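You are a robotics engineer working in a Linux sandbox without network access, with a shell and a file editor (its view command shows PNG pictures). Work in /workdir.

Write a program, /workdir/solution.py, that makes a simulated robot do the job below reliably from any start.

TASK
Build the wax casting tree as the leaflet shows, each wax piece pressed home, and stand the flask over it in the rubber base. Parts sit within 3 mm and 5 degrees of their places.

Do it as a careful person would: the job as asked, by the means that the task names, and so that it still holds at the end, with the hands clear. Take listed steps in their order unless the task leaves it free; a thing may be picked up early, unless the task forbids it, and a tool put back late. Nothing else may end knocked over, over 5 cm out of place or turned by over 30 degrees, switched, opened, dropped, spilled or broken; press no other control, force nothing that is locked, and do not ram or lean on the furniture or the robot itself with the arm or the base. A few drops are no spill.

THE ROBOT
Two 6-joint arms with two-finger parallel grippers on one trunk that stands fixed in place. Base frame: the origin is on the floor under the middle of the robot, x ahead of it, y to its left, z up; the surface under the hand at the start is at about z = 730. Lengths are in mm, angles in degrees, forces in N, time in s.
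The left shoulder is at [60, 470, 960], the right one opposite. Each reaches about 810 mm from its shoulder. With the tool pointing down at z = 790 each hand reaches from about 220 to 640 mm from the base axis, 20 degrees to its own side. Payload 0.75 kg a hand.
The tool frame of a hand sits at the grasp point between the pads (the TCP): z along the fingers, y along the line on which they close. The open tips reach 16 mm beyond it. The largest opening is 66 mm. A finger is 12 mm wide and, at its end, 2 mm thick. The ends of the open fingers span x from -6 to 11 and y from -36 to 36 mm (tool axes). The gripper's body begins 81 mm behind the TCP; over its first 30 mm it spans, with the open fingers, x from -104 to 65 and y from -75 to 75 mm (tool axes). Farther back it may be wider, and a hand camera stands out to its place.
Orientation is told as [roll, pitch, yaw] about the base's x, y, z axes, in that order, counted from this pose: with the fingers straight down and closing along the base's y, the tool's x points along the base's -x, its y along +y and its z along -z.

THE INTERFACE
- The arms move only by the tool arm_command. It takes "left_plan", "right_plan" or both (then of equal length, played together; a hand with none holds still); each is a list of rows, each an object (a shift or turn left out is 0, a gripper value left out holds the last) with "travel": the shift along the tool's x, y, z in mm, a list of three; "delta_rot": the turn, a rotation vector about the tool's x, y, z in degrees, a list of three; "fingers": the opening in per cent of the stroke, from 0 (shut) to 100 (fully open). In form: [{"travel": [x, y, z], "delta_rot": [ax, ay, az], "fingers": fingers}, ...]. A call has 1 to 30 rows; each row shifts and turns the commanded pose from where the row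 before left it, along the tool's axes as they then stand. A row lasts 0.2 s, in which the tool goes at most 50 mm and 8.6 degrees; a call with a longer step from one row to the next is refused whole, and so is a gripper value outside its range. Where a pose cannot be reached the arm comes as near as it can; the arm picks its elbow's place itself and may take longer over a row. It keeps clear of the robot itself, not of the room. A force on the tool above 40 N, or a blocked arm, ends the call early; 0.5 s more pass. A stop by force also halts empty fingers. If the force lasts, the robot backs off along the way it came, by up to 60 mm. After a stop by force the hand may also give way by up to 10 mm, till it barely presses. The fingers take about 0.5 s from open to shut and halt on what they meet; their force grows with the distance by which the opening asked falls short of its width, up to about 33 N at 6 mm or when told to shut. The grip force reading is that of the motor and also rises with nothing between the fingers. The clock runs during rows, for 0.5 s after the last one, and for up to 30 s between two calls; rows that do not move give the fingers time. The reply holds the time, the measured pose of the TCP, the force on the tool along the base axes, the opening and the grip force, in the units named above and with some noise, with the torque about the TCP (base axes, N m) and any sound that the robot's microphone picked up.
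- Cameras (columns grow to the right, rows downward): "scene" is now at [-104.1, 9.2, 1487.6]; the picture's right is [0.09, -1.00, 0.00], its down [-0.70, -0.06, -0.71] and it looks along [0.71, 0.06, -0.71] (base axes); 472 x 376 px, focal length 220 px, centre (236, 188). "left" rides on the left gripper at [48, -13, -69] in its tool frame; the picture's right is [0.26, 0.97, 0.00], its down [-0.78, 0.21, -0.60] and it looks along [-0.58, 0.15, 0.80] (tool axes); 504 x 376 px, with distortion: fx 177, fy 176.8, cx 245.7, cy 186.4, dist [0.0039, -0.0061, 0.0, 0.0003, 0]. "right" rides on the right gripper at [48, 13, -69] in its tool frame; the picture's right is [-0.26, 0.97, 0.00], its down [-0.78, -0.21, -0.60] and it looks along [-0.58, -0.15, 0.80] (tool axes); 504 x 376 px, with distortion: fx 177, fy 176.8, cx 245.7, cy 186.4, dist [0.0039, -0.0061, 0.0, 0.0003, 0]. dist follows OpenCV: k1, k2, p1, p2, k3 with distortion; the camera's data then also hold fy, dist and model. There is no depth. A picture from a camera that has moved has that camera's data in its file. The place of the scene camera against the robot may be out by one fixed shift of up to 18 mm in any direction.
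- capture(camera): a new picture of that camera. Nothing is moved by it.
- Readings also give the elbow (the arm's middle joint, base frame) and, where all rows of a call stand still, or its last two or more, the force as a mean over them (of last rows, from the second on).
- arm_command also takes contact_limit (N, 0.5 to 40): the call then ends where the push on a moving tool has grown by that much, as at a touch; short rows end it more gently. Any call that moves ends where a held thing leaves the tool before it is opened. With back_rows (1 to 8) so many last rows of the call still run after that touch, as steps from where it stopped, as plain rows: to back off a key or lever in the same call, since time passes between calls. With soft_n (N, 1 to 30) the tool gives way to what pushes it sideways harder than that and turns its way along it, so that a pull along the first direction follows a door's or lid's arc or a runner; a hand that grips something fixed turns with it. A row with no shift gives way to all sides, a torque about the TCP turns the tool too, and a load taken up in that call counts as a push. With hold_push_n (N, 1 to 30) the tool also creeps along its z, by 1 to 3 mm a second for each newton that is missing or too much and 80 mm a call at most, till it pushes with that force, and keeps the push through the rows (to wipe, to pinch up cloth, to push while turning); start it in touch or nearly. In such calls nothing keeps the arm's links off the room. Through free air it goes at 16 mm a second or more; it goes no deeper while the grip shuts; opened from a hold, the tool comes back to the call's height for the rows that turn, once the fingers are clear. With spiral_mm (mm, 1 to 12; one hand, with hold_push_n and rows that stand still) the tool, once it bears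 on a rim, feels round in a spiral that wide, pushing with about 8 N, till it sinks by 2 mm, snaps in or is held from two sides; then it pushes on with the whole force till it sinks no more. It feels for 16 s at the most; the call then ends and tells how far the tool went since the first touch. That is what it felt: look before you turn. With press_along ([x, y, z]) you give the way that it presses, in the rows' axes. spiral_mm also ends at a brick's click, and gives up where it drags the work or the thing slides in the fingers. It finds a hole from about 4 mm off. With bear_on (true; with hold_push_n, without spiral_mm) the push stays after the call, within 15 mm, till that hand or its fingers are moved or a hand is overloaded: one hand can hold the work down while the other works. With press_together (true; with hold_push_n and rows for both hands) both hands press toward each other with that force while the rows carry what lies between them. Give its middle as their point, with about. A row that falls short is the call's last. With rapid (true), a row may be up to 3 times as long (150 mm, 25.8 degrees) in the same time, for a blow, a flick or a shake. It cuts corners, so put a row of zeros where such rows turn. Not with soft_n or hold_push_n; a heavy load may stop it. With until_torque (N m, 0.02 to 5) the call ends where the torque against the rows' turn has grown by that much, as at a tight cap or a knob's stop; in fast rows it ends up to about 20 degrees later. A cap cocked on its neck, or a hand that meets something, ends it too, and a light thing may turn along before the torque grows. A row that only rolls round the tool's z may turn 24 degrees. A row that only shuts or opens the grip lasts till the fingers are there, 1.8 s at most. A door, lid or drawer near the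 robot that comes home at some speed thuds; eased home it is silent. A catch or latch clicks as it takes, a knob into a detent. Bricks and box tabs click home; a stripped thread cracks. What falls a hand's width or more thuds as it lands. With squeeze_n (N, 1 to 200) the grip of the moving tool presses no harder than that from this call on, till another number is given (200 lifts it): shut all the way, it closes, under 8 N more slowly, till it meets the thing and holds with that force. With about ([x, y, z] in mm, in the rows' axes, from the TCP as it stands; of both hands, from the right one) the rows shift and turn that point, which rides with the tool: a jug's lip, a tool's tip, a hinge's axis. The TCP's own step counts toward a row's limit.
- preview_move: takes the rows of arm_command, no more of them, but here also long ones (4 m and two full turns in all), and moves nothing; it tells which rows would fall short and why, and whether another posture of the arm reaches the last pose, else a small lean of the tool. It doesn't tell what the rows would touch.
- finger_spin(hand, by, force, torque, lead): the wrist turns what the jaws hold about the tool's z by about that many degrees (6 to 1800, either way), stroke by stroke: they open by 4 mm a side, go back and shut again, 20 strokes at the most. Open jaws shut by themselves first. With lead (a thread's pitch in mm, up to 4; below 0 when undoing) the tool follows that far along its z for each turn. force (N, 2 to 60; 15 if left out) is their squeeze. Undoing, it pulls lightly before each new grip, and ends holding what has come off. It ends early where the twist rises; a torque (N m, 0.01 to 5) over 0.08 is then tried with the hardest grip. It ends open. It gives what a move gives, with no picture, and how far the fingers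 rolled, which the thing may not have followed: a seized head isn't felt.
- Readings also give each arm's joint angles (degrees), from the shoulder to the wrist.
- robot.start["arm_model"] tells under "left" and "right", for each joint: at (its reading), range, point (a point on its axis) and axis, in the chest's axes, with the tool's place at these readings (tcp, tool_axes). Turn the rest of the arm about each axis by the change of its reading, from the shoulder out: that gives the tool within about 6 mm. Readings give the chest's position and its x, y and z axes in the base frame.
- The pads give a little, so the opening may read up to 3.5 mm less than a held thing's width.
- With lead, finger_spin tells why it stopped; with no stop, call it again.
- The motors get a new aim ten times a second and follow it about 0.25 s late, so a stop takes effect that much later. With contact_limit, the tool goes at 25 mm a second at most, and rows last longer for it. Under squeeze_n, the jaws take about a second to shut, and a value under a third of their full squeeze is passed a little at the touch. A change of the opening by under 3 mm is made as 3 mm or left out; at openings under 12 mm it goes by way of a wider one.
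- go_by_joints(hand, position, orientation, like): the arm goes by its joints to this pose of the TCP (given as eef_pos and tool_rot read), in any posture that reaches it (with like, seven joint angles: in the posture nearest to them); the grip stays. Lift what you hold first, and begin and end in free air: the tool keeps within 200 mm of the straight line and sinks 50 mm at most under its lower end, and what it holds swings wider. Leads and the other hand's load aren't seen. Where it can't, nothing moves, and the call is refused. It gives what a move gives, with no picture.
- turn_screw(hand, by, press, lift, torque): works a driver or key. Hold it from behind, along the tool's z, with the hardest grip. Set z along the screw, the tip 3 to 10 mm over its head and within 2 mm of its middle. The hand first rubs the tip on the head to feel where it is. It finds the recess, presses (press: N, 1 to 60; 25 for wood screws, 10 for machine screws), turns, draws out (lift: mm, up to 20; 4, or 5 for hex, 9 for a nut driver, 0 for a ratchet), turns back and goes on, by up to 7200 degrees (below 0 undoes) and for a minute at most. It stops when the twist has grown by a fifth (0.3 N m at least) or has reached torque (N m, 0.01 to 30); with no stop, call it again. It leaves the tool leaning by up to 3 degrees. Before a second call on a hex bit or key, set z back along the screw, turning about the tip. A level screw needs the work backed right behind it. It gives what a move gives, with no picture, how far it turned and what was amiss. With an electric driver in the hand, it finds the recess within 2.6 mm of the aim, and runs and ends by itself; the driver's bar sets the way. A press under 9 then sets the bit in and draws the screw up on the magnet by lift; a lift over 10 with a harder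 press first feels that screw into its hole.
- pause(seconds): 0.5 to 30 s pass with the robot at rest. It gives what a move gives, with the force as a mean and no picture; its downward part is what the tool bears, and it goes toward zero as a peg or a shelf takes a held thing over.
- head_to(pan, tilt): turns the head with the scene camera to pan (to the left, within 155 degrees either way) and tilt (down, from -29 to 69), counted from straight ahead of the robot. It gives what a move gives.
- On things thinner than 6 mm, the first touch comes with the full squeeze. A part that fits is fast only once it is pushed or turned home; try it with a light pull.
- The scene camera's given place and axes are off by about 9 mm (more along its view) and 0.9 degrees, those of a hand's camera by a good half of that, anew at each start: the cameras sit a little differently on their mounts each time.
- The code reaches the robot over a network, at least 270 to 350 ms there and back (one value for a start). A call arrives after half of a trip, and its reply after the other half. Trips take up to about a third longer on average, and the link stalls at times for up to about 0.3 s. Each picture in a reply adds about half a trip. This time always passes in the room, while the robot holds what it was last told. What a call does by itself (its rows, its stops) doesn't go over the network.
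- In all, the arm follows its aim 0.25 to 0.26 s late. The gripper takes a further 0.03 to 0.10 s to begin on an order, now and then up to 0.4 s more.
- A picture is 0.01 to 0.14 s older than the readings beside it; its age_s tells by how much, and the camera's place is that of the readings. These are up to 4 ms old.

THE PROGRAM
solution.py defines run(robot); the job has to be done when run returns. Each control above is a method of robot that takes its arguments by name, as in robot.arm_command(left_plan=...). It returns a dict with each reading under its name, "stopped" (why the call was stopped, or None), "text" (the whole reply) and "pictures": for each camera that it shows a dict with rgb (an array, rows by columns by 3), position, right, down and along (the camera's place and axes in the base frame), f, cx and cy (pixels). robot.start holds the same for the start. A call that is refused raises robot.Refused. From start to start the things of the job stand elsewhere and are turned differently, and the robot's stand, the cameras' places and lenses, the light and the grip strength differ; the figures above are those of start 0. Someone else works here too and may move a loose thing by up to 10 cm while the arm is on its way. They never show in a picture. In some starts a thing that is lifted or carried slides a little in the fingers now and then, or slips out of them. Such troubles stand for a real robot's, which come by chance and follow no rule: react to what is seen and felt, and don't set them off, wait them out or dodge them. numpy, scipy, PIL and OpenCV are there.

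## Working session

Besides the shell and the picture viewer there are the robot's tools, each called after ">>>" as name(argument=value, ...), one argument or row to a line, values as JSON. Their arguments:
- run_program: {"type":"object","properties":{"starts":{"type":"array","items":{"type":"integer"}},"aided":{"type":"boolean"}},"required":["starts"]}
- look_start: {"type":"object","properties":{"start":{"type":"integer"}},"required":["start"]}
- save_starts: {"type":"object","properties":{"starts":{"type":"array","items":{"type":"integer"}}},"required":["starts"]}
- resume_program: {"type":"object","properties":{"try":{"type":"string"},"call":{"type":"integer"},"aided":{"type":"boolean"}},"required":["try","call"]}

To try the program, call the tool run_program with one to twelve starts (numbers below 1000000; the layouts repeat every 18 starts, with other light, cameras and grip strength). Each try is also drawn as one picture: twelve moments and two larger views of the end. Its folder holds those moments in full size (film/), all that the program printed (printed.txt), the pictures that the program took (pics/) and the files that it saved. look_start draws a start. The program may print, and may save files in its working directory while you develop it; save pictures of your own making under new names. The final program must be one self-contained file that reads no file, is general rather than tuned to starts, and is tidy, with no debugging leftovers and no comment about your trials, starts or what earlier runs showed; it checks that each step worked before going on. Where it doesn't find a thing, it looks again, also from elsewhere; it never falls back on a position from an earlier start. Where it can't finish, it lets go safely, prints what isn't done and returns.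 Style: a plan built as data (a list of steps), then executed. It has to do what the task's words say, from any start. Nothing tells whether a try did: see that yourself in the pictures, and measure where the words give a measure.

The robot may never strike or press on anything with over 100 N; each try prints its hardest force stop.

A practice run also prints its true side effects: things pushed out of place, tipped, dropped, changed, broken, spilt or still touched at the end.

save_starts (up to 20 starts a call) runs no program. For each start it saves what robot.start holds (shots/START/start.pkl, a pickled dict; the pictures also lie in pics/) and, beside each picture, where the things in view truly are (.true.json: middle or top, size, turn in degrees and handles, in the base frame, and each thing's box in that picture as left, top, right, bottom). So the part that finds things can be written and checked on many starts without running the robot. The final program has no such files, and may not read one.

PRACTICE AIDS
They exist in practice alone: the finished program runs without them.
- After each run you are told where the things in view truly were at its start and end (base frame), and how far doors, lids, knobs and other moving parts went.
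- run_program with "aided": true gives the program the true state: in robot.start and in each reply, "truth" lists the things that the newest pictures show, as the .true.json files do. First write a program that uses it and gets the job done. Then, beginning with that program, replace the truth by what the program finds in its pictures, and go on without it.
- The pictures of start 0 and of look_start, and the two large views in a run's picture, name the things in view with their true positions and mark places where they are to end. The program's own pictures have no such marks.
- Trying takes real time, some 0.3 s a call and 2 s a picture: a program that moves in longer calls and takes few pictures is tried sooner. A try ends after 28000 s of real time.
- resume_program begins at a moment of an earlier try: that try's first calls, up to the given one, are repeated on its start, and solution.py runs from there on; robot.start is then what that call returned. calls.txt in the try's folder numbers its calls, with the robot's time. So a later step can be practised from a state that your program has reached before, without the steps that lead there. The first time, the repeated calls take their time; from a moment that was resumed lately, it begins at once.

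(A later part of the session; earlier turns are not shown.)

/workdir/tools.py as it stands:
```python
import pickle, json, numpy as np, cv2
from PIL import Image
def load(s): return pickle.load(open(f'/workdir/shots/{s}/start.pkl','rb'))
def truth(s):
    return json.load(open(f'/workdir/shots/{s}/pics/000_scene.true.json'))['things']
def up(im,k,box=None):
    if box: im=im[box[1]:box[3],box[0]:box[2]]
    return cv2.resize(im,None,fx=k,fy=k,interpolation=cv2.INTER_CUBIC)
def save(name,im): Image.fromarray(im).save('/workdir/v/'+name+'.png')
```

View /workdir/v/a.png

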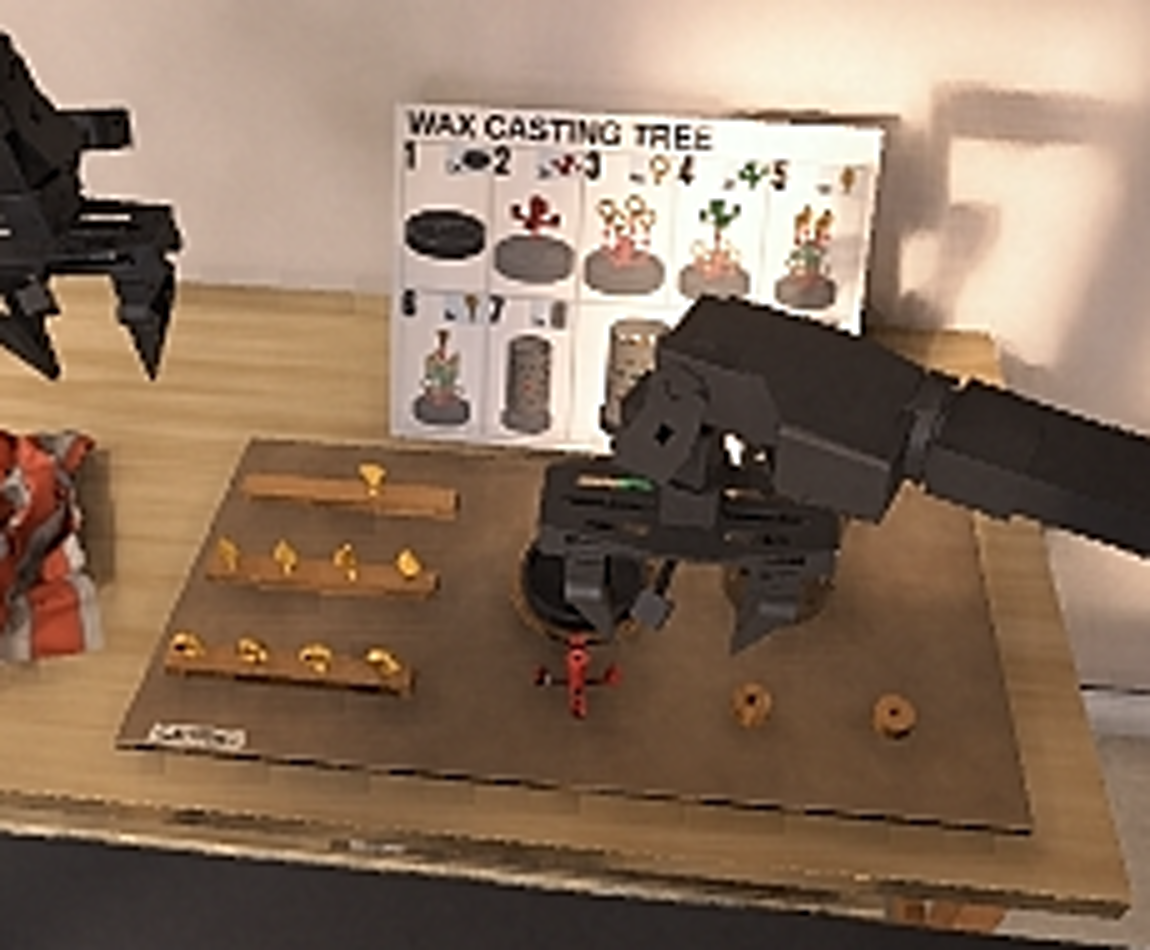

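View /workdir/v/b.png

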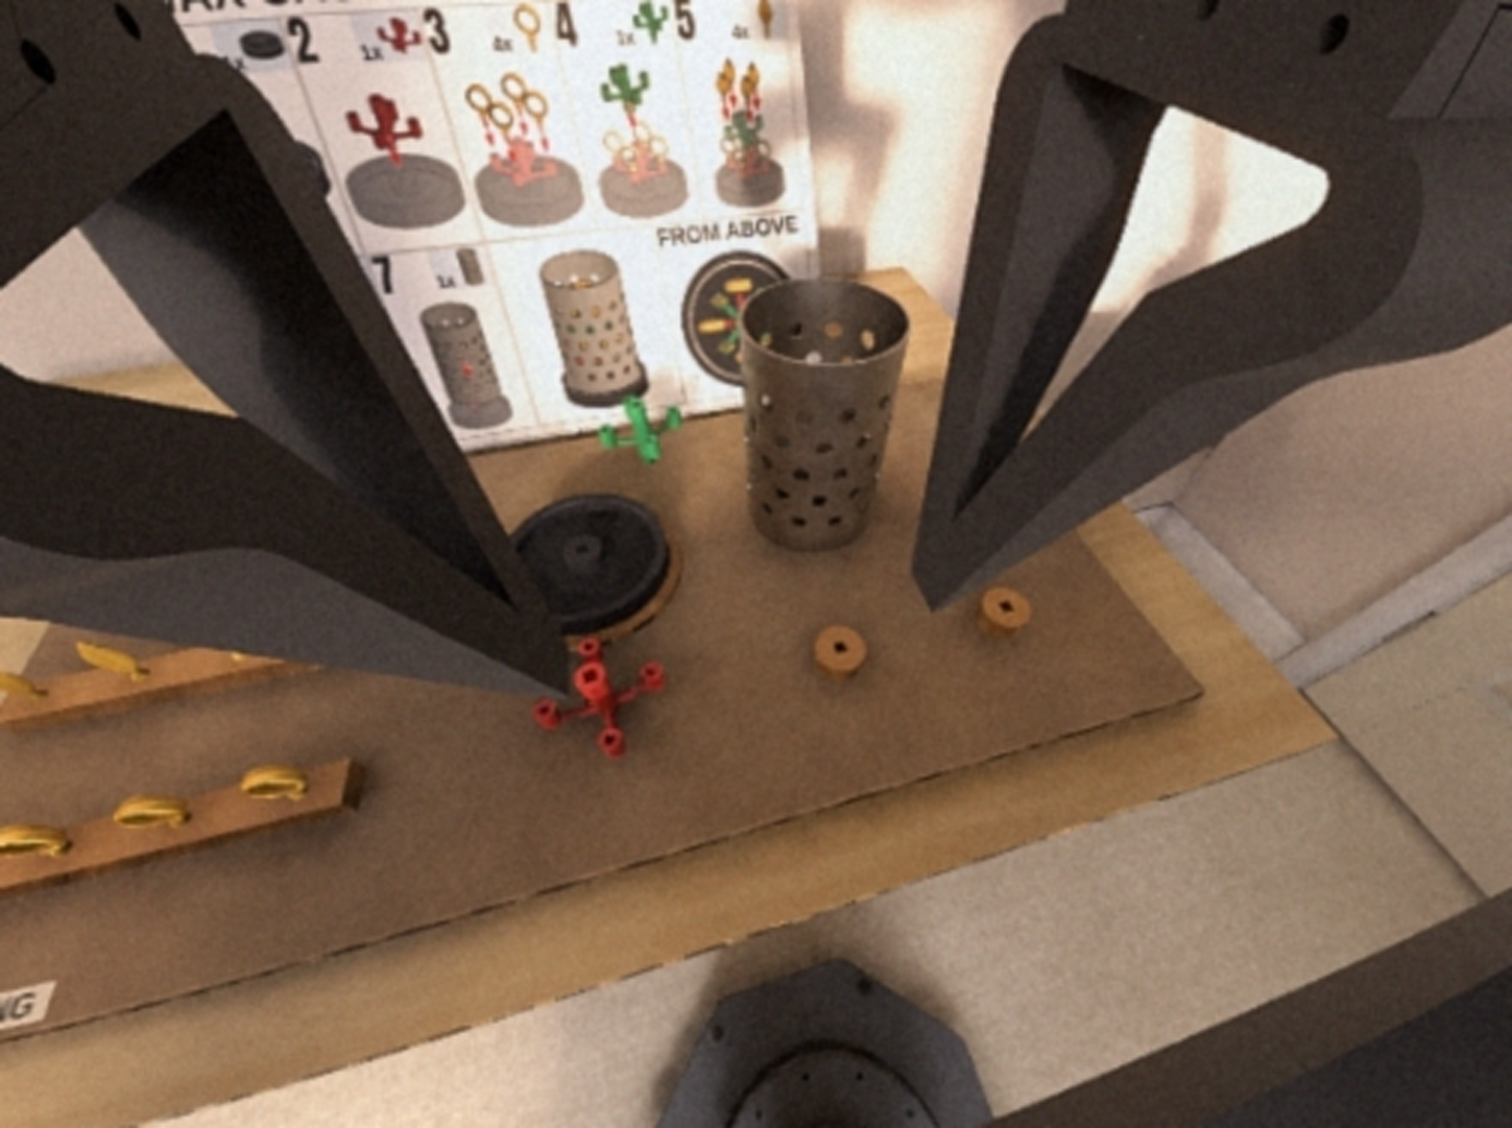

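View /workdir/v/m1.png

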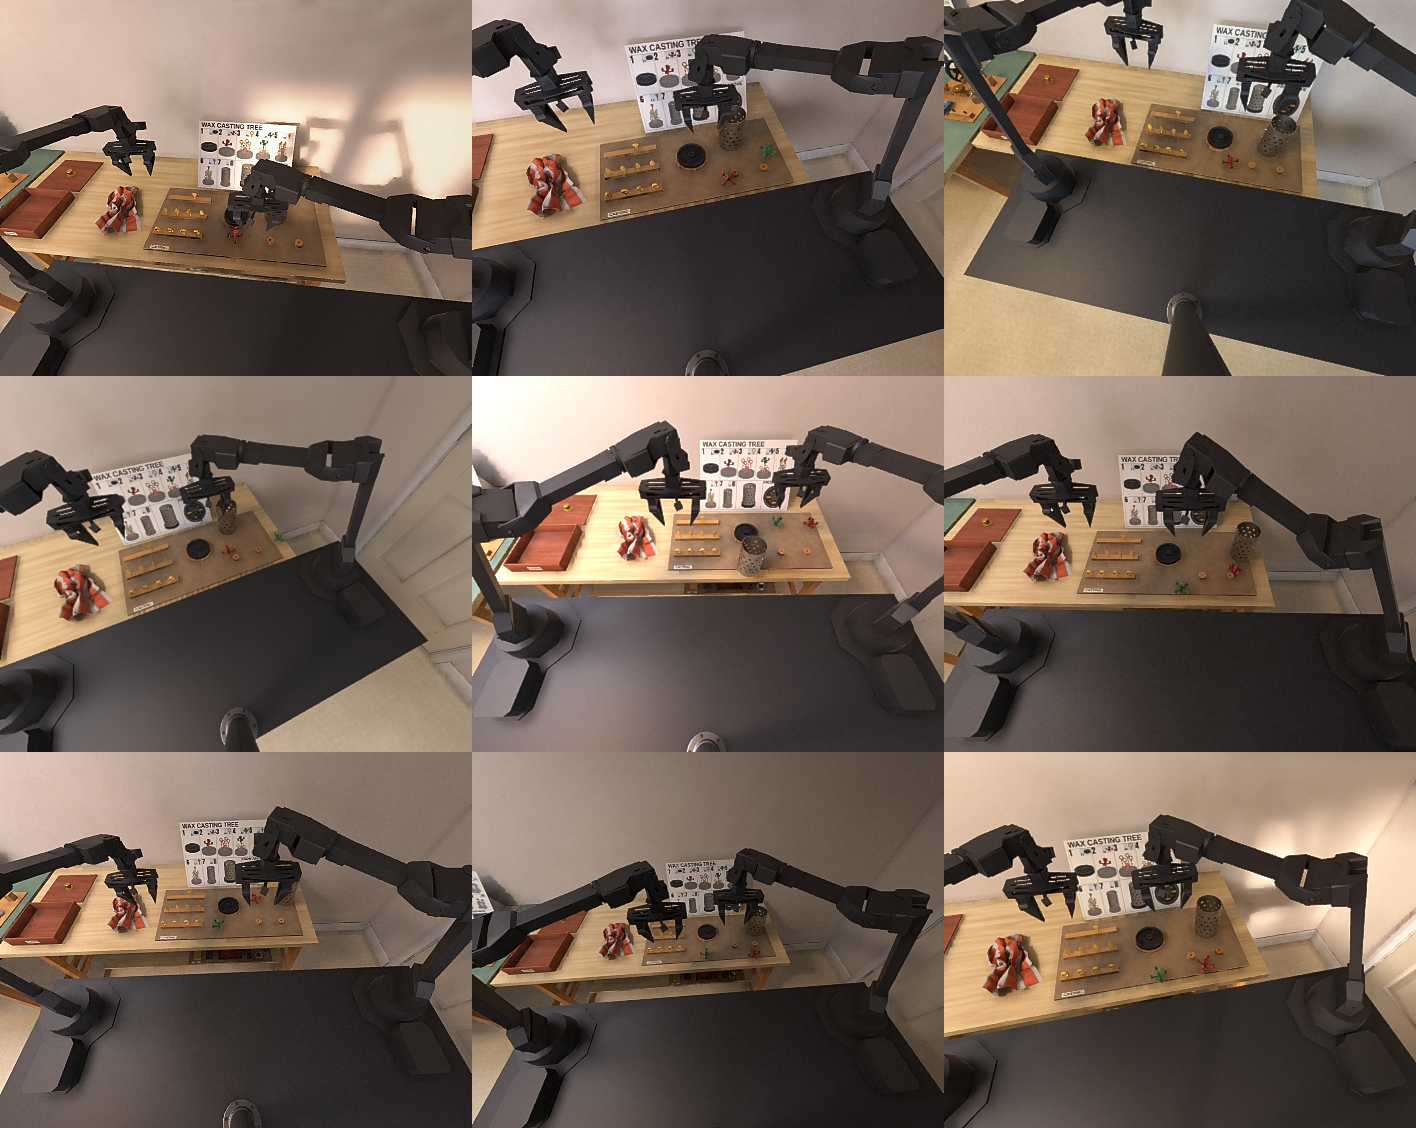

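View /workdir/v/m2.png

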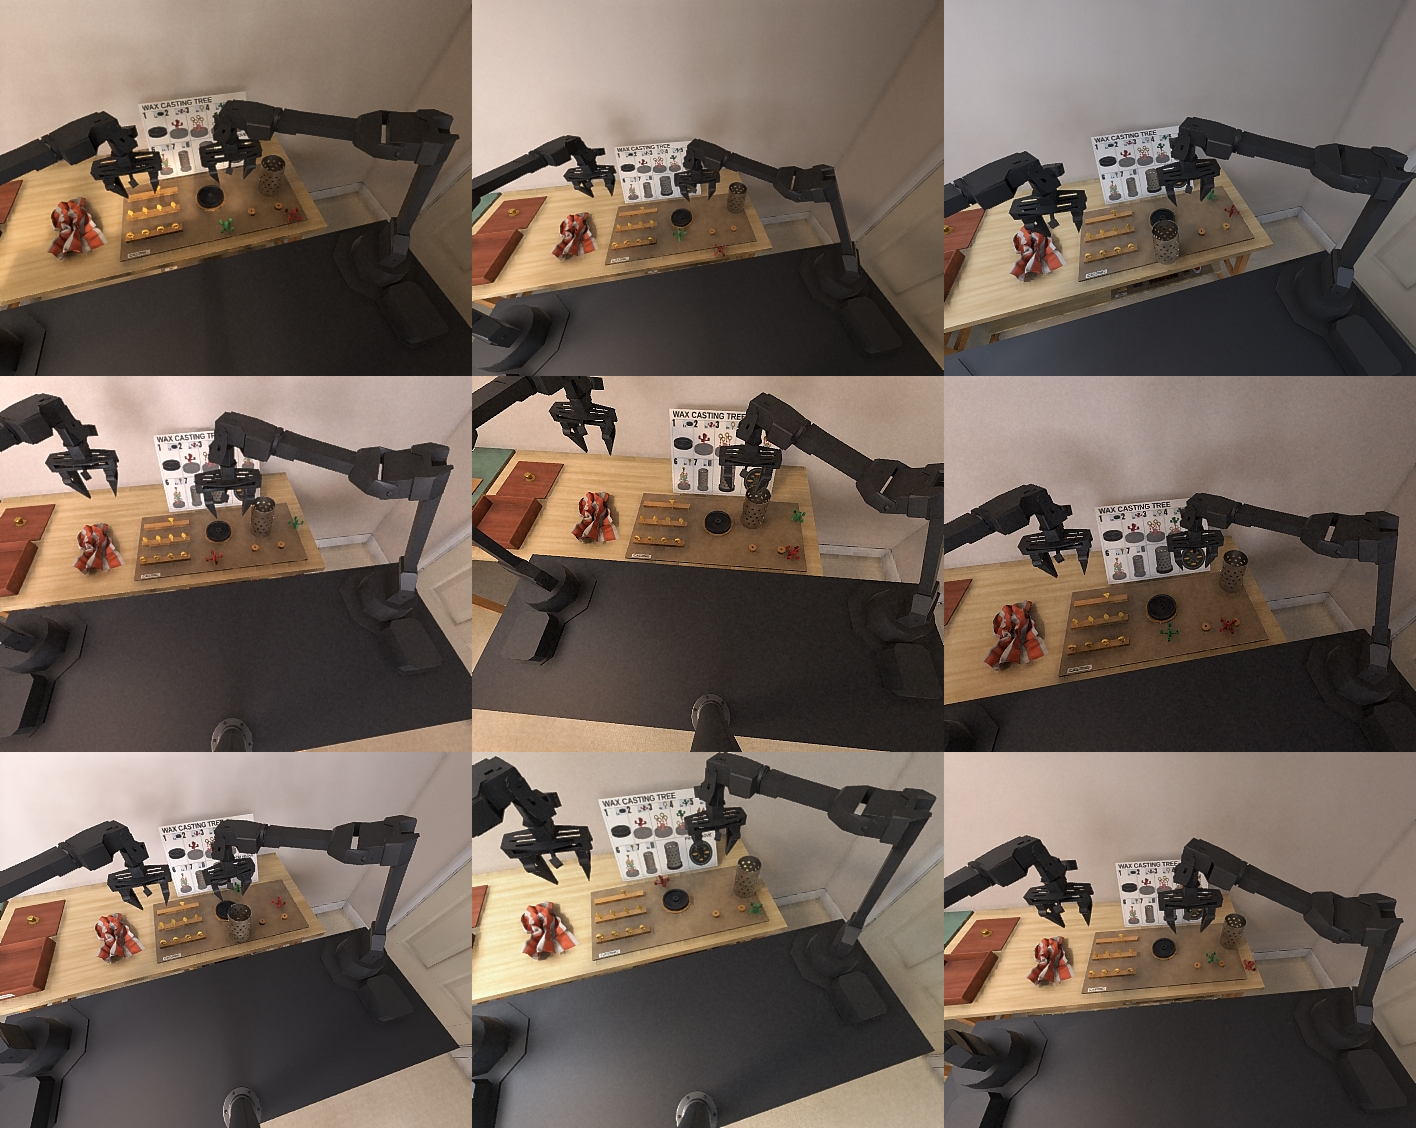

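```bash
cd /workdir; python3 -c "
from tools import *
for i in range(18):
    T=truth(i)
    b=[t for t in T if 'sprue' in t['name']][0]['centre']
    print(i,b[:2],[(t['name'][:5],[t['centre'][0]-b[0],t['centre'][1]-b[1],t['centre'][2]],t.get('yaw'),t.get('tilt'),t['foot_top_z']) for t in T if 'tier' in t['name'] or 'flask' in t['name']])
print([t for t in truth(3) if 'tier' in t['name'] or 'leafl' in t['name']])
print([t for t in truth(1) if 'tier' in t['name']])
"
```

```text
0 [470.0, 70.0] [('steel', [18.0, -157.0, 809.0], 91.0, 0, [739.0, 879.0]), ('red w', [-103.0, -5.0, 762.0], -173.0, 0, [739.0, 784.0]), ('green', [96.0, -51.0, 766.0], 56.0, 0, [739.0, 792.0])]
1 [420.0, -80.0] [('steel', [42.0, -158.0, 809.0], 41.0, 0, [739.0, 879.0]), ('red w', [-130.0, -103.0, 760.0], 120.0, 28, [725.0, 795.0]), ('green', [-51.0, -270.0, 766.0], 89.0, 0, [739.0, 792.0])]
2 [420.0, -30.0] [('steel', [-4.0, -199.0, 809.0], 153.0, 0, [739.0, 879.0]), ('red w', [-111.0, -51.0, 762.0], 108.0, 0, [739.0, 784.0])]
3 [420.0, -80.0] [('steel', [74.0, -167.0, 809.0], -80.0, 0, [739.0, 879.0]), ('red w', [-70.0, -114.0, 762.0], -6.0, 0, [739.0, 784.0]), ('green', [-80.0, -356.0, 748.0], 102.0, 54, [713.0, 782.0])]
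4 [520.0, -180.0] [('steel', [-174.0, 9.0, 809.0], 38.0, 0, [739.0, 879.0]), ('red w', [46.0, -295.0, 762.0], 86.0, 0, [739.0, 784.0]), ('green', [50.0, -144.0, 766.0], 179.0, 0, [739.0, 792.0])]
5 [470.0, 70.0] [('steel', [11.0, -299.0, 809.0], 105.0, 0, [739.0, 879.0]), ('red w', [-80.0, -260.0, 759.0], 90.0, 38, [713.0, 805.0]), ('green', [-172.0, -56.0, 766.0], 86.0, 0, [739.0, 792.0])]
6 [570.0, 20.0] [('steel', [39.0, -280.0, 809.0], -171.0, 0, [739.0, 879.0]), ('red w', [31.0, -131.0, 762.0], 17.0, 0, [739.0, 784.0]), ('green', [-128.0, 48.0, 766.0], 78.0, 0, [739.0, 792.0])]
7 [570.0, -30.0] [('steel', [-3.0, -260.0, 809.0], -180.0, 0, [739.0, 879.0]), ('red w', [-174.0, -216.0, 762.0], -170.0, 0, [739.0, 784.0]), ('green', [-162.0, 15.0, 766.0], -52.0, 0, [739.0, 792.0])]
8 [470.0, -30.0] [('steel', [9.0, -221.0, 809.0], -164.0, 0, [739.0, 879.0]), ('red w', [-156.0, -174.0, 762.0], -125.0, 0, [739.0, 784.0]), ('green', [-173.0, -10.0, 766.0], 145.0, 0, [739.0, 792.0])]
9 [470.0, -80.0] [('steel', [-5.0, -239.0, 809.0], 60.0, 0, [739.0, 879.0]), ('red w', [-161.0, -273.0, 762.0], -53.0, 0, [739.0, 784.0]), ('green', [-156.0, -28.0, 766.0], 178.0, 0, [739.0, 792.0])]
10 [470.0, 20.0] [('steel', [30.0, -285.0, 809.0], 118.0, 0, [739.0, 879.0]), ('red w', [-202.0, -150.0, 750.0], 38.0, 38, [704.0, 796.0]), ('green', [-109.0, 14.0, 766.0], 130.0, 0, [739.0, 792.0])]
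11 [520.0, -130.0] [('steel', [-158.0, 19.0, 809.0], 10.0, 0, [739.0, 879.0]), ('red w', [-46.0, -290.0, 762.0], 52.0, 0, [739.0, 784.0]), ('green', [61.0, -235.0, 766.0], -1.0, 0, [739.0, 792.0])]
12 [470.0, -30.0] [('steel', [-6.0, -177.0, 809.0], 14.0, 0, [739.0, 879.0]), ('red w', [-137.0, 29.0, 762.0], -168.0, 0, [739.0, 784.0]), ('green', [-19.0, -321.0, 766.0], -56.0, 0, [739.0, 792.0])]
13 [420.0, 20.0] [('steel', [31.0, -133.0, 809.0], 161.0, 0, [739.0, 879.0]), ('red w', [-120.0, -277.0, 760.0], 146.0, 28, [725.0, 795.0]), ('green', [40.0, -308.0, 766.0], 161.0, 0, [739.0, 792.0])]
14 [420.0, -30.0] [('steel', [69.0, -280.0, 809.0], 134.0, 0, [739.0, 879.0]), ('red w', [-121.0, -203.0, 762.0], -68.0, 0, [739.0, 784.0]), ('green', [-116.0, -11.0, 766.0], 33.0, 0, [739.0, 792.0])]
15 [470.0, -130.0] [('steel', [-133.0, -20.0, 809.0], -25.0, 0, [739.0, 879.0]), ('red w', [-29.0, -240.0, 762.0], 153.0, 0, [739.0, 784.0]), ('green', [107.0, -80.0, 766.0], 137.0, 0, [739.0, 792.0])]
16 [470.0, -80.0] [('steel', [-11.0, -285.0, 809.0], 127.0, 0, [739.0, 879.0]), ('red w', [102.0, 37.0, 762.0], -169.0, 0, [739.0, 784.0]), ('green', [-136.0, -284.0, 766.0], -116.0, 0, [739.0, 792.0])]
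17 [470.0, 20.0] [('steel', [13.0, -303.0, 809.0], 135.0, 0, [739.0, 879.0]), ('red w', [-127.0, -351.0, 750.0], -129.0, 38, [704.0, 796.0]), ('green', [-85.0, -199.0, 766.0], -81.0, 0, [739.0, 792.0])]
[{'name': 'red wax tier', 'centre': [350.0, -194.0, 762.0], 'size': [64.0, 64.0, 46.0], 'yaw': -6.0, 'tilt': 0, 'foot_top_z': [739.0, 784.0], 'box': [221, 168, 236, 182]}, {'name': 'green wax tier', 'centre': [340.0, -436.0, 748.0], 'size': [46.0, 46.0, 54.0], 'yaw': 102.0, 'tilt': 54, 'foot_top_z': [713.0, 782.0], 'box': [273, 155, 284, 167]}, {'name': 'casting tree leaflet', 'centre': [674.0, 12.0, 863.0], 'size': [420.0, 193.0, 265.0], 'yaw': -91.0, 'tilt': 0, 'foot_top_z': [730.0, 995.0], 'box': [91, 77, 212, 170]}]
[{'name': 'red wax tier', 'centre': [290.0, -183.0, 760.0], 'size': [64.0, 64.0, 46.0], 'yaw': 120.0, 'tilt': 28, 'foot_top_z': [725.0, 795.0], 'box': [248, 171, 264, 186]}, {'name': 'green wax tier', 'centre': [369.0, -350.0, 766.0], 'size': [46.0, 46.0, 54.0], 'yaw': 89.0, 'tilt': 0, 'foot_top_z': [739.0, 792.0], 'box': [288, 143, 304, 157]}]
```

>>> look_start(
  start=1,
)

```text
time_s: 0.0
left_eef_pos: [366.5, 201.8, 1031.7]
left_tool_rot: [0.3, 0.4, 0.0]
left_force: [-0.5, 1.2, -0.4]
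left_torque: [0.03, -0.01, 0.04]
left_finger_gap: 66.0
left_grasp_force: 0.0
left_joint angles: [41.2, 9.8, 0.0, 82.9, 0.1, 87.9, 41.1]
left_elbow: [142.0, 398.0, 1246.1]
right_eef_pos: [334.4, -117.2, 982.8]
right_tool_rot: [-0.6, 0.4, 0.1]
right_force: [0.1, -1.0, 0.3]
right_torque: [-0.01, 0.03, 0.0]
right_finger_gap: 66.0
right_grasp_force: 0.0
right_joint angles: [52.2, 18.7, 0.0, 79.5, 0.0, 82.5, 52.0]
right_elbow: [152.9, -350.0, 1225.1]
chest position: [0.1, 0.1, 960.1]
chest axes: [[1.0, 0.0, 0.0], [0.0, 1.0, 0.0], [0.0, 0.0, 1.0]]
head pan, tilt: [-13.2, 58.7]
pictures: runs/002_start1/pics/000_scene.png, runs/002_start1/pics/000_right.png, runs/002_start1/pics/000_left.png
```

```bash
cd /workdir; ls -R runs | head; python3 -c "
from tools import *
ims=[]
for i in [1,3,5,10,13,17]:
    s=load(i)
    T=json.load(open(f'shots/{i}/pics/000_right.true.json'))['things']
    t=[t for t in T if 'tier' in t['name'] and t['tilt']>0][0]
    print(t)
    ims.append(np.ascontiguousarray(s['pictures']['right']['rgb'][::-1,::-1]))
save('a',np.vstack([np.hstack(ims[:3]),np.hstack(ims[3:])]))
"
```

```text
runs:
002_start1

runs/002_start1:
pics

runs/002_start1/pics:
000_left.json
000_left.png
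000_right.json
{'name': 'red wax tier', 'centre': [290.0, -183.0, 760.0], 'size': [64.0, 64.0, 46.0], 'yaw': 120.0, 'tilt': 28, 'foot_top_z': [725.0, 795.0], 'box': [174, 70, 213, 109]}
{'name': 'green wax tier', 'centre': [340.0, -436.0, 748.0], 'size': [46.0, 46.0, 54.0], 'yaw': 102.0, 'tilt': 54, 'foot_top_z': [713.0, 782.0], 'box': [92, 138, 122, 162]}
{'name': 'red wax tier', 'centre': [390.0, -190.0, 759.0], 'size': [64.0, 64.0, 46.0], 'yaw': 90.0, 'tilt': 38, 'foot_top_z': [713.0, 805.0], 'box': [162, 143, 186, 163]}
{'name': 'red wax tier', 'centre': [268.0, -130.0, 750.0], 'size': [64.0, 64.0, 46.0], 'yaw': 38.0, 'tilt': 38, 'foot_top_z': [704.0, 796.0], 'box': [166, 25, 204, 67]}
{'name': 'red wax tier', 'centre': [300.0, -257.0, 760.0], 'size': [64.0, 64.0, 46.0], 'yaw': 146.0, 'tilt': 28, 'foot_top_z': [725.0, 795.0], 'box': [97, 73, 133, 116]}
{'name': 'red wax tier', 'centre': [343.0, -331.0, 750.0], 'size': [64.0, 64.0, 46.0], 'yaw': -129.0, 'tilt': 38, 'foot_top_z': [704.0, 796.0], 'box': [136, 148, 159, 169]}
```

View /workdir/runs/002_start1/pics/000_scene.png

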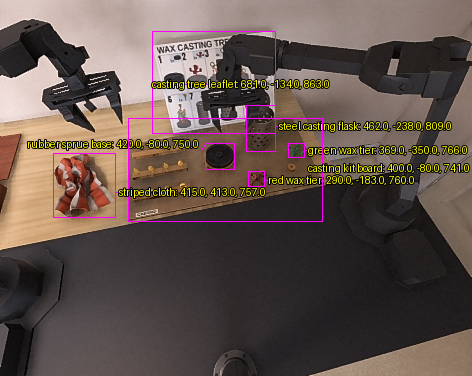

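View /workdir/v/a.png

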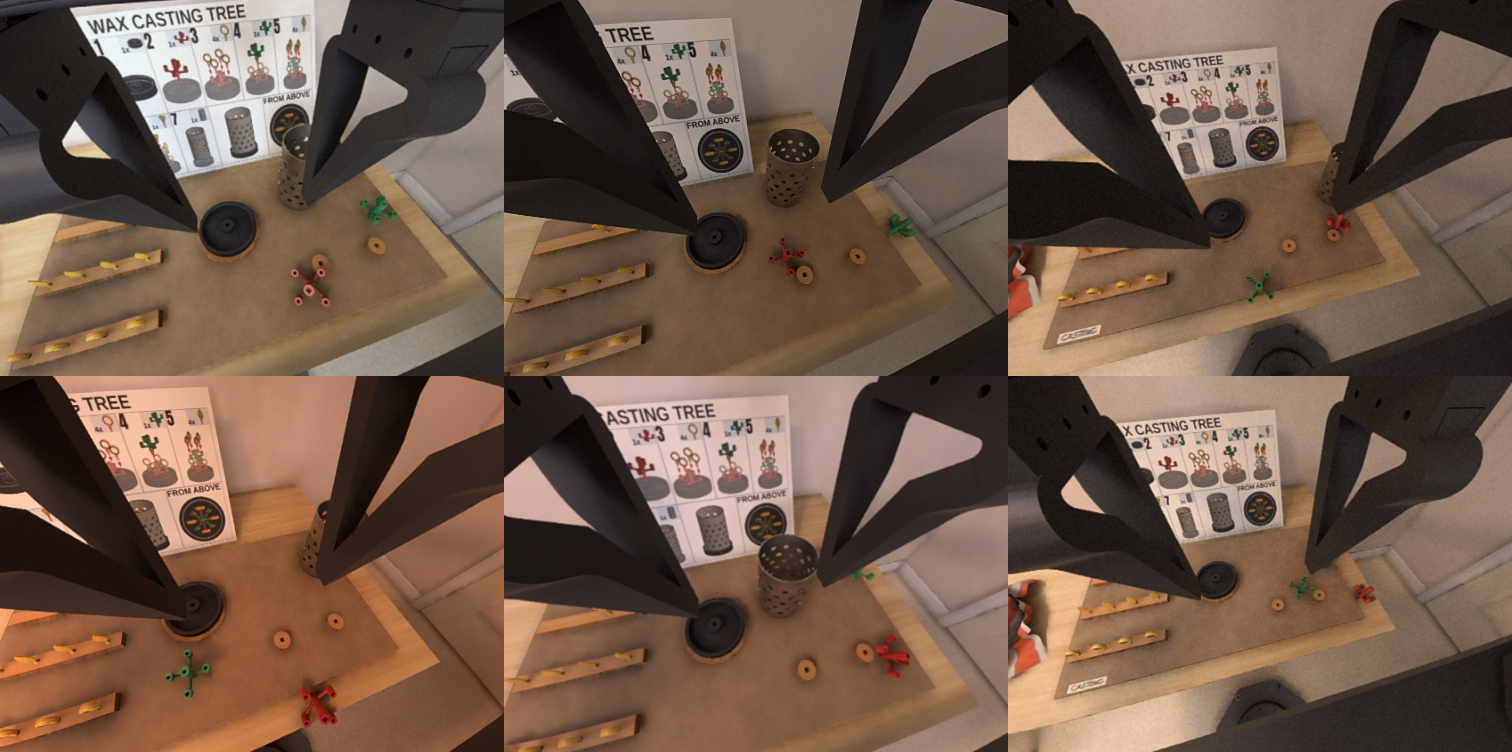

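```bash
cd /workdir; cat > lib0.py <<'EOF'
import numpy as np, pickle, time, os
from scipy.spatial.transform import Rotation as Rot
R0=np.diag([-1.,1,-1])
def rpy2R(r): return Rot.from_euler('xyz',r,degrees=True).as_matrix()@R0
def R2rpy(R): return Rot.from_matrix(R@R0).as_euler('xyz',degrees=True)
LOG=[]
class Bot:
    def __init__(s,robot):
        s.r=robot; s.last=robot.start; s.cmd={}
        for h in ('left','right'): s.cmd[h]=s.pose(h)
        LOG.append(('start',robot.start))
    def pose(s,h): return np.array(s.last[h+'_eef_pos'],float),rpy2R(s.last[h+'_tool_rot'])
    def call(s,name,tag='',**k):
        t=time.time()
        r=getattr(s.r,name)(**k)
        if 'left_eef_pos' in r: s.last=r
        LOG.append((tag or name,r))
        print(len(LOG)-1,tag,name,'real %.1f'%(time.time()-t),'t',r.get('time_s'),'pics',list(r.get('pictures',{})),'stop',r.get('stopped'))
        return r
    def rows(s,h,p,R,fingers=None,step=40,astep=7,still=0):
        p0,Ra=s.cmd[h]
        rv=Rot.from_matrix(Ra.T@R).as_rotvec()
        n=int(max(1,np.ceil(np.linalg.norm(p-p0)/step),np.ceil(np.degrees(np.linalg.norm(rv))/astep)))
        out=[];Rc=Ra
        for i in range(n):
            row={'travel':[float(x) for x in Rc.T@(p-p0)/n],'delta_rot':[float(x) for x in np.degrees(rv)/n]}
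            if fingers is not None: row['fingers']=fingers
            out.append(row); Rc=Rc@Rot.from_rotvec(rv/n).as_matrix()
        return out+[{'travel':[0,0,0]}]*still
    def go(s,h,p,rpy,fingers=None,tag='',step=40,still=0,**k):
        p=np.array(p,float);R=rpy2R(rpy) if np.ndim(rpy)==1 else rpy
        rows=s.rows(h,p,R,fingers,step,still=still)
        for i in range(0,len(rows),30):
            r=s.call('arm_command',tag,**{h+'_plan':rows[i:i+30]},**k)
        s.cmd[h]=(p,R)
        q,Q=s.pose(h)
        print('   cmd',p.round(1),R2rpy(R).round(1),'err',(q-p).round(1),np.degrees(Rot.from_matrix(Q@R.T).as_rotvec()).round(1),'F',r[h+'_force'],'gap',r[h+'_finger_gap'])
        return r
def dump():
    pickle.dump(LOG,open('log.pkl','wb'))
EOF
cat > e1.py <<'EOF'
def run(robot):
    print(os.getcwd(), os.listdir('.'), [a for a in dir(robot) if a[0]!='_'])
    b=Bot(robot)
    print(robot.start.keys()); print(robot.start['truth'][:3])
    r=b.go('right',[400,-4,980],[0,0,0])
    print(r['text']); print(r.keys())
    b.call('pause',seconds=1); print(b.last['text'])
    r=b.call('capture',camera='right'); print(r['text'],r.keys())
    b.go('right',[540,-4,980],[0,-30,0])
    b.go('right',[600,0,920],[0,-45,0]);b.call('capture',camera='right')
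    b.go('right',[640,-80,860],[0,-45,0]);b.call('capture',camera='right')
    b.go('right',[640,40,900],[0,-45,0]);b.call('capture',camera='right')
    b.go('right',[640,140,900],[0,-45,0]);b.call('capture',camera='right')
    b.go('right',[470,70,950],[0,0,0])
    b.go('right',[470,70,800],[0,0,0]);b.call('capture',camera='right')
    b.go('right',[470,70,830],[0,0,0]);
    b.go('right',[367,65,830],[0,0,0]);b.call('capture',camera='right')
    b.go('right',[367,65,810],[0,0,0]);b.call('capture',camera='right')
    b.go('right',[367,0,950],[0,0,0]);
    b.go('left',[360,310,815],[0,0,0]);b.call('capture',camera='left')
    b.go('left',[450,310,820],[0,0,0]);b.call('capture',camera='left')
    b.go('left',[540,260,820],[0,0,0]);b.call('capture',camera='left')
    dump()
EOF
cat lib0.py e1.py > solution.py
```

```text
(no output)
```

>>> run_program(
  starts=[0],
  aided=true,
)

```text
start 0: the program ran to its end; ended at 31 s after 27 calls; force stops 0; side effects: none; picture: runs/003_start0/film.png
truly, at the start (base frame, mm): steel casting flask middle [488.0, -87.0, 809.0], turned 91.0 degrees; red wax tier middle [367.0, 65.0, 762.0], turned -173.0 degrees; green wax tier middle [566.0, 19.0, 766.0], turned 56.0 degrees; beeswax ring middle [360.0, 360.0, 762.0], turned -90.0 degrees; beeswax ring middle [360.0, 310.0, 762.0], turned -90.0 degrees; beeswax ring middle [360.0, 260.0, 762.0], turned -90.0 degrees; beeswax ring middle [360.0, 210.0, 762.0], turned -90.0 degrees; beeswax leaf middle [450.0, 360.0, 765.0], turned -90.0 degrees; beeswax leaf middle [450.0, 310.0, 765.0], turned -90.0 degrees; beeswax leaf middle [450.0, 260.0, 765.0], turned -90.0 degrees; beeswax leaf middle [450.0, 210.0, 765.0], turned -90.0 degrees; beeswax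 fan middle [540.0, 260.0, 764.0], turned -90.0 degrees; casting kit board middle [450.0, 70.0, 741.0], turned -90.0 degrees; rubber sprue base middle [470.0, 70.0, 750.0], turned -90.0 degrees; striped cloth middle [465.0, 563.0, 757.0], its own corners [[564.0, 611.0, 748.0], [596.0, 566.0, 744.0], [375.0, 445.0, 730.0], [369.0, 614.0, 730.0]], 29% lying open
truly, at the end (base frame, mm): steel casting flask middle [489.0, -66.0, 809.0], turned 62.0 degrees; red wax tier middle [367.0, 65.0, 762.0], turned -173.0 degrees; green wax tier middle [566.0, 19.0, 766.0], turned 56.0 degrees; beeswax leaf middle [450.0, 360.0, 765.0], turned -90.0 degrees; beeswax leaf middle [450.0, 310.0, 765.0], turned -90.0 degrees; beeswax leaf middle [450.0, 260.0, 765.0], turned -90.0 degrees; beeswax leaf middle [450.0, 210.0, 765.0], turned -90.0 degrees; beeswax fan middle [540.0, 260.0, 764.0], turned -90.0 degrees; casting kit board middle [450.0, 70.0, 741.0], turned -90.0 degrees; rubber sprue base middle [470.0, 70.0, 750.0], turned -90.0 degrees; casting tree leaflet middle [724.0, 59.0, 863.0], turned -91.0 degrees; striped cloth middle [465.0, 563.0, 757.0], its own corners [[564.0, 611.0, 748.0], [596.0, 566.0, 744.0], [375.0, 445.0, 730.0], [369.0, 614.0, 730.0]], 29% lying open
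. -45.   0.] err [-179.5   -3.5  -44.2] [-1.4 27.9 -0.4] F [14.9, 21.9, -2.0] gap 65.9
6  capture real 0.7 t None pics ['right'] stop None
7  arm_command real 0.7 t 8.4 pics [] stop None
   cmd [640. -80. 860.] [  0. -45.   0.] err [-208.4   -3.3  -54.7] [-1.  27.5 -0.1] F [10.5, 14.0, -5.8] gap 65.9
8  capture real 0.5 t None pics ['right'] stop None
9  arm_command real 1.4 t 10.9 pics [] stop None
   cmd [640.  40. 900.] [  0. -45.   0.] err [-186.1   -5.7  -32.8] [ 1.2 25.5  0.1] F [-3.3, -5.4, 1.2] gap 65.9
10  capture real 0.6 t None pics ['right'] stop None
11  arm_command real 0.5 t 12.5 pics [] stop None
   cmd [640. 140. 900.] [  0. -45.   0.] err [-187.3 -106.2  -35.7] [ 0.9 25.8 -0. ] F [-2.2, -4.3, 2.2] gap 65.9
12  capture real 0.6 t None pics ['right'] stop None
13  arm_command real 1.1 t 15.2 pics [] stop None
   cmd [470.  70. 950.] [0. 0. 0.] err [-149.6 -104.1   10.4] [-1.  26.4  0.1] F [15.3, 20.9, 1.9] gap 65.9
14  arm_command real 0.7 t 16.9 pics [] stop None
   cmd [470.  70. 800.] [0. 0. 0.] err [-213.1 -104.2   40.8] [-0.1 26.1 -0.2] F [5.7, 8.8, 0.3] gap 65.9
15  capture real 0.7 t None pics ['right'] stop None
16  arm_command real 0.6 t 18.6 pics [] stop None
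   cmd [470.  70. 830.] [0. 0. 0.] err [-206.6 -107.6   24.4] [-1.  27.1 -0.2] F [-1.2, -0.5, -5.7] gap 65.9
17  arm_command real 0.7 t 20.1 pics [] stop None
   cmd [367.  65. 830.] [0. 0. 0.] err [-190.9 -106.    73.5] [-0.9 26.3 -0.2] F [7.2, 14.6, -2.1] gap 65.9
18  capture real 0.6 t None pics ['right'] stop None
19  arm_command real 0.5 t 21.7 pics [] stop None
   cmd [367.  65. 810.] [0. 0. 0.] err [-199.6 -107.2   80.2] [-0.6 26.1 -0.4] F [6.8, 12.2, -2.1] gap 65.9
20  capture real 0.6 t None pics ['right'] stop None
21  arm_command real 0.8 t 23.8 pics [] stop None
   cmd [367.   0. 950.] [0. 0. 0.] err [-142.3 -109.4   59.2] [-0.7 27.  -0.5] F [0.8, 1.0, -6.6] gap 65.9
22  arm_command real 1.1 t 26.0 pics [] stop None
   cmd [360. 310. 815.] [0. 0. 0.] err [5.1 0.7 4.6] [-0.2 -0.8 -0. ] F [2.4, -0.9, 5.0] gap 65.9
23  capture real 0.6 t None pics ['left'] stop None
24  arm_command real 0.8 t 28.0 pics [] stop None
   cmd [450. 310. 820.] [0. 0. 0.] err [-2.2  1.2  1.5] [-0.2 -0.6  0.1] F [-10.8, 4.2, 1.7] gap 65.9
25  capture real 0.6 t None pics ['left'] stop None
26  arm_command real 0.7 t 29.9 pics [] stop None
   cmd [540. 260. 820.] [0. 0. 0.] err [-1.5  2.3  1.5] [-0.1 -0.4  0.1] F [-14.4, 7.1, 1.0] gap 65.9
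27  capture real 0.6 t None pics ['left'] stop None
```

```bash
cd /workdir; ls runs/003_start0 runs/003_start0/*/; head -c 5000 runs/003_start0/printed.txt; cat runs/003_start0/calls.txt | head -12 | cut -c1-200
```

```text
runs/003_start0:
calls.txt
film
film.png
log.pkl
pics
printed.txt
solution.py

runs/003_start0/film/:
00_0s.png
01_6s.png
02_6s.png
03_12s.png
04_12s.png
05_19s.png
06_19s.png
07_24s.png
08_24s.png
09_30s.png
10_30s.png
11_31s.png

runs/003_start0/pics/:
000_left.json
000_left.png
000_right.json
000_right.png
000_scene.json
000_scene.png
003_right.json
003_right.png
007_right.json
007_right.png
009_right.json
009_right.png
011_right.json
011_right.png
014_right.json
014_right.png
017_right.json
017_right.png
021_right.json
021_right.png
023_right.json
023_right.png
027_left.json
027_left.png
029_left.json
029_left.png
032_left.json
032_left.png
/workdir/runs/003_start0 ['.link', 'solution.py', 'printed.txt', 'pics'] ['Refused', 'start']
dict_keys(['stopped', 'text', 'time_s', 'left_eef_pos', 'left_tool_rot', 'left_force', 'left_torque', 'left_finger_gap', 'left_grasp_force', 'left_joint angles', 'left_elbow', 'right_eef_pos', 'right_tool_rot', 'right_force', 'right_torque', 'right_finger_gap', 'right_grasp_force', 'right_joint angles', 'right_elbow', 'chest position', 'chest axes', 'head pan, tilt', 'truth', 'pictures', 'arm_model'])
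[{'name': 'steel casting flask', 'centre': [488.0, -87.0, 809.0], 'size': [89.0, 89.0, 140.0], 'yaw': 91.0, 'tilt': 0, 'foot_top_z': [739.0, 879.0]}, {'name': 'red wax tier', 'centre': [367.0, 65.0, 762.0], 'size': [64.0, 64.0, 46.0], 'yaw': -173.0, 'tilt': 0, 'foot_top_z': [739.0, 784.0]}, {'name': 'green wax tier', 'centre': [566.0, 19.0, 766.0], 'size': [46.0, 46.0, 54.0], 'yaw': 56.0, 'tilt': 0, 'foot_top_z': [739.0, 792.0]}]
1  arm_command real 0.8 t 1.5 pics [] stop None
   cmd [400.  -4. 980.] [0. 0. 0.] err [-21.    0.4   2.5] [ 0.5 -0.1 -0.1] F [-2.9, -5.4, 1.5] gap 65.9
time_s: 1.5
left_eef_pos: [433.1, 390.5, 991.5]
left_tool_rot: [0.0, 0.7, 0.1]
left_force: [0.9, -0.8, 0.3]
left_torque: [0.05, -0.06, 0.04]
left_finger_gap: 65.9
left_grasp_force: 0.0
left_joint angles: [11.9, 6.0, 0.0, 95.8, 0.2, 79.0, 11.9]
left_elbow: [148.0, 450.9, 1252.1]
right_eef_pos: [379.0, -3.6, 982.5]
right_tool_rot: [0.5, -0.1, -0.1]
right_force: [-2.9, -5.4, 1.5]
right_torque: [0.19, -0.22, -0.07]
right_finger_gap: 65.9
right_grasp_force: 0.0
right_joint angles: [55.6, 56.2, 0.0, 13.3, 0.2, 110.0, 55.7]
right_elbow: [220.0, -237.2, 1077.0]
right hand out of reach, approached as far as the arm can: row 3 (row 3: the arm is stretched; short by 22.0 mm and 0.0 degrees)
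right joints allow a turn about the tool's z of: [120.0, -230.0]
chest position: [0.0, -0.0, 960.0]
chest axes: [[1.0, 0.0, 0.0], [0.0, 1.0, 0.0], [0.0, 0.0, 1.0]]
head pan, tilt: [5.1, 44.8]
dict_keys(['stopped', 'text', 'time_s', 'left_eef_pos', 'left_tool_rot', 'left_force', 'left_torque', 'left_finger_gap', 'left_grasp_force', 'left_joint angles', 'left_elbow', 'right_eef_pos', 'right_tool_rot', 'right_force', 'right_torque', 'right_finger_gap', 'right_grasp_force', 'right_joint angles', 'right_elbow', 'right hand out of reach, approached as far as the arm can', "right joints allow a turn about the tool's z of", 'chest position', 'chest axes', 'head pan, tilt', 'truth', 'pictures'])
2  pause real 0.7 t 3.3 pics [] stop None
time_s: 3.3
left_eef_pos: [433.1, 390.6, 991.5]
left_tool_rot: [0.0, 0.7, 0.1]
left_force: [0.9, -0.4, 0.3]
left_mean force: [0.6, -0.61, -0.1]
left_torque: [0.04, -0.08, 0.02]
left_finger_gap: 65.9
left_grasp_force: 0.1
left_joint angles: [11.9, 6.0, 0.0, 95.8, 0.2, 79.0, 11.9]
left_elbow: [148.0, 450.9, 1252.1]
right_eef_pos: [379.1, -3.5, 982.6]
right_tool_rot: [0.5, -0.1, -0.1]
right_force: [-3.1, -3.9, 1.6]
right_mean force: [-3.1, -4.07, 1.16]
right_torque: [0.18, -0.26, -0.05]
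right_finger_gap: 65.9
right_grasp_force: 0.0
right_joint angles: [55.6, 56.4, 0.0, 12.9, 0.2, 110.2, 55.7]
right_elbow: [220.0, -237.1, 1076.0]
chest position: [0.0, -0.0, 960.0]
chest axes: [[1.0, 0.0, 0.0], [0.0, 1.0, 0.0], [0.0, 0.0, 1.0]]
head pan, tilt: [5.1, 44.8]
3  capture real 0.6 t None pics ['right'] stop None
taken dict_keys(['stopped', 'text', 'taken', 'truth', 'pictures'])
4  arm_command real 0.6 t 4.9 pics [] stop None
   cmd [540.  -4. 980.] [  0. -30.   0.] err [-144.5    0.4   -8.9] [-0.2 26.5 -0.1] F [1.5, 2.5, -0.7] gap 65.9
5  arm_command real 0.6 t 6.4 pics [] stop None
   cmd [600.   0. 920.] [  0. -45.   0.] err [-179.5   -3.5  -44.2] [-1.4 27.9 -0.4] F [14.9, 21.9, -2.0] gap 65.9
6  capture real 0.7 t None pics ['right'] stop None
7  arm_command real 0.7 t 8.4 pics [] stop None
   cmd [640. -80. 860.] [  0. -45.   0.] err [-208.4   -3.3  -54.7] [-1.  27.5 -0.1] F [10.5, 14.0, -5.8] gap 65.9
8  capture real 0.5 t None pics ['right'] stop None
9  arm_command real 1.4 t 10.9 pics [] stop None
   cmd [640.  40. 900.] [  0. -45.   0.] err [-186.1   -5.7  -32.8] [ 1.2 25.5  0.1] F [-3.3, -5.4, 1.2] gap 65.9
10  capture real 0.6 t None pics ['right'] stop None
11  arm_command real 0.5 t 12.5 pics [] stop None
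   cmd [640. 140. 900.] [  0. -45.   0.] err [-187.3 -106.2  -35.7] [ 0.9 25.8 -0. ] F [-2.2, -4.3, 2.2] gap 65.9
12  capture real 0.6 t None pics ['right'] stop None
13  arm_command real 1.1 t 15.2 pics [] stop None
   cmd [470.  70. 950.] [0. 0. 0.] err [-149.6 -104.1   10.4] [-1.  26.4  0.1] F [15.3, 20.9, 1.9] gap 65.9
14  arm_command real 0.7 t 16.9 pics [] stop None
   cmd [470.  70. 800.] [0. 0. 0.] err [-213.1 -104.2   40.8] [-0.1 26.1 -0.2] F [5.7, 8.8, 0.3] gap 65.9
15  capture real 0.7 t None pics ['right'] stop None
16  arm_command real 0.6 t 18.6 pics [] stop None
   cmd [470.  70. 830.] [0. 0. 0.] err [-206.6 -107.6   24.4] [-1.  27.1 -0.2] F [-1.2, -0.5, -5.7] gap 65.9
17  arm_command real 0.7 t 20.1 pics [] stop None
   cmd 1 1.5 s arm_command
2 3.3 s pause
3 3.7 s capture
4 4.9 s arm_command
5 6.4 s arm_command
6 6.8 s capture
7 8.4 s arm_command
8 8.8 s capture
9 10.9 s arm_command
10 11.3 s capture
11 12.5 s arm_command
12 12.8 s capture
```

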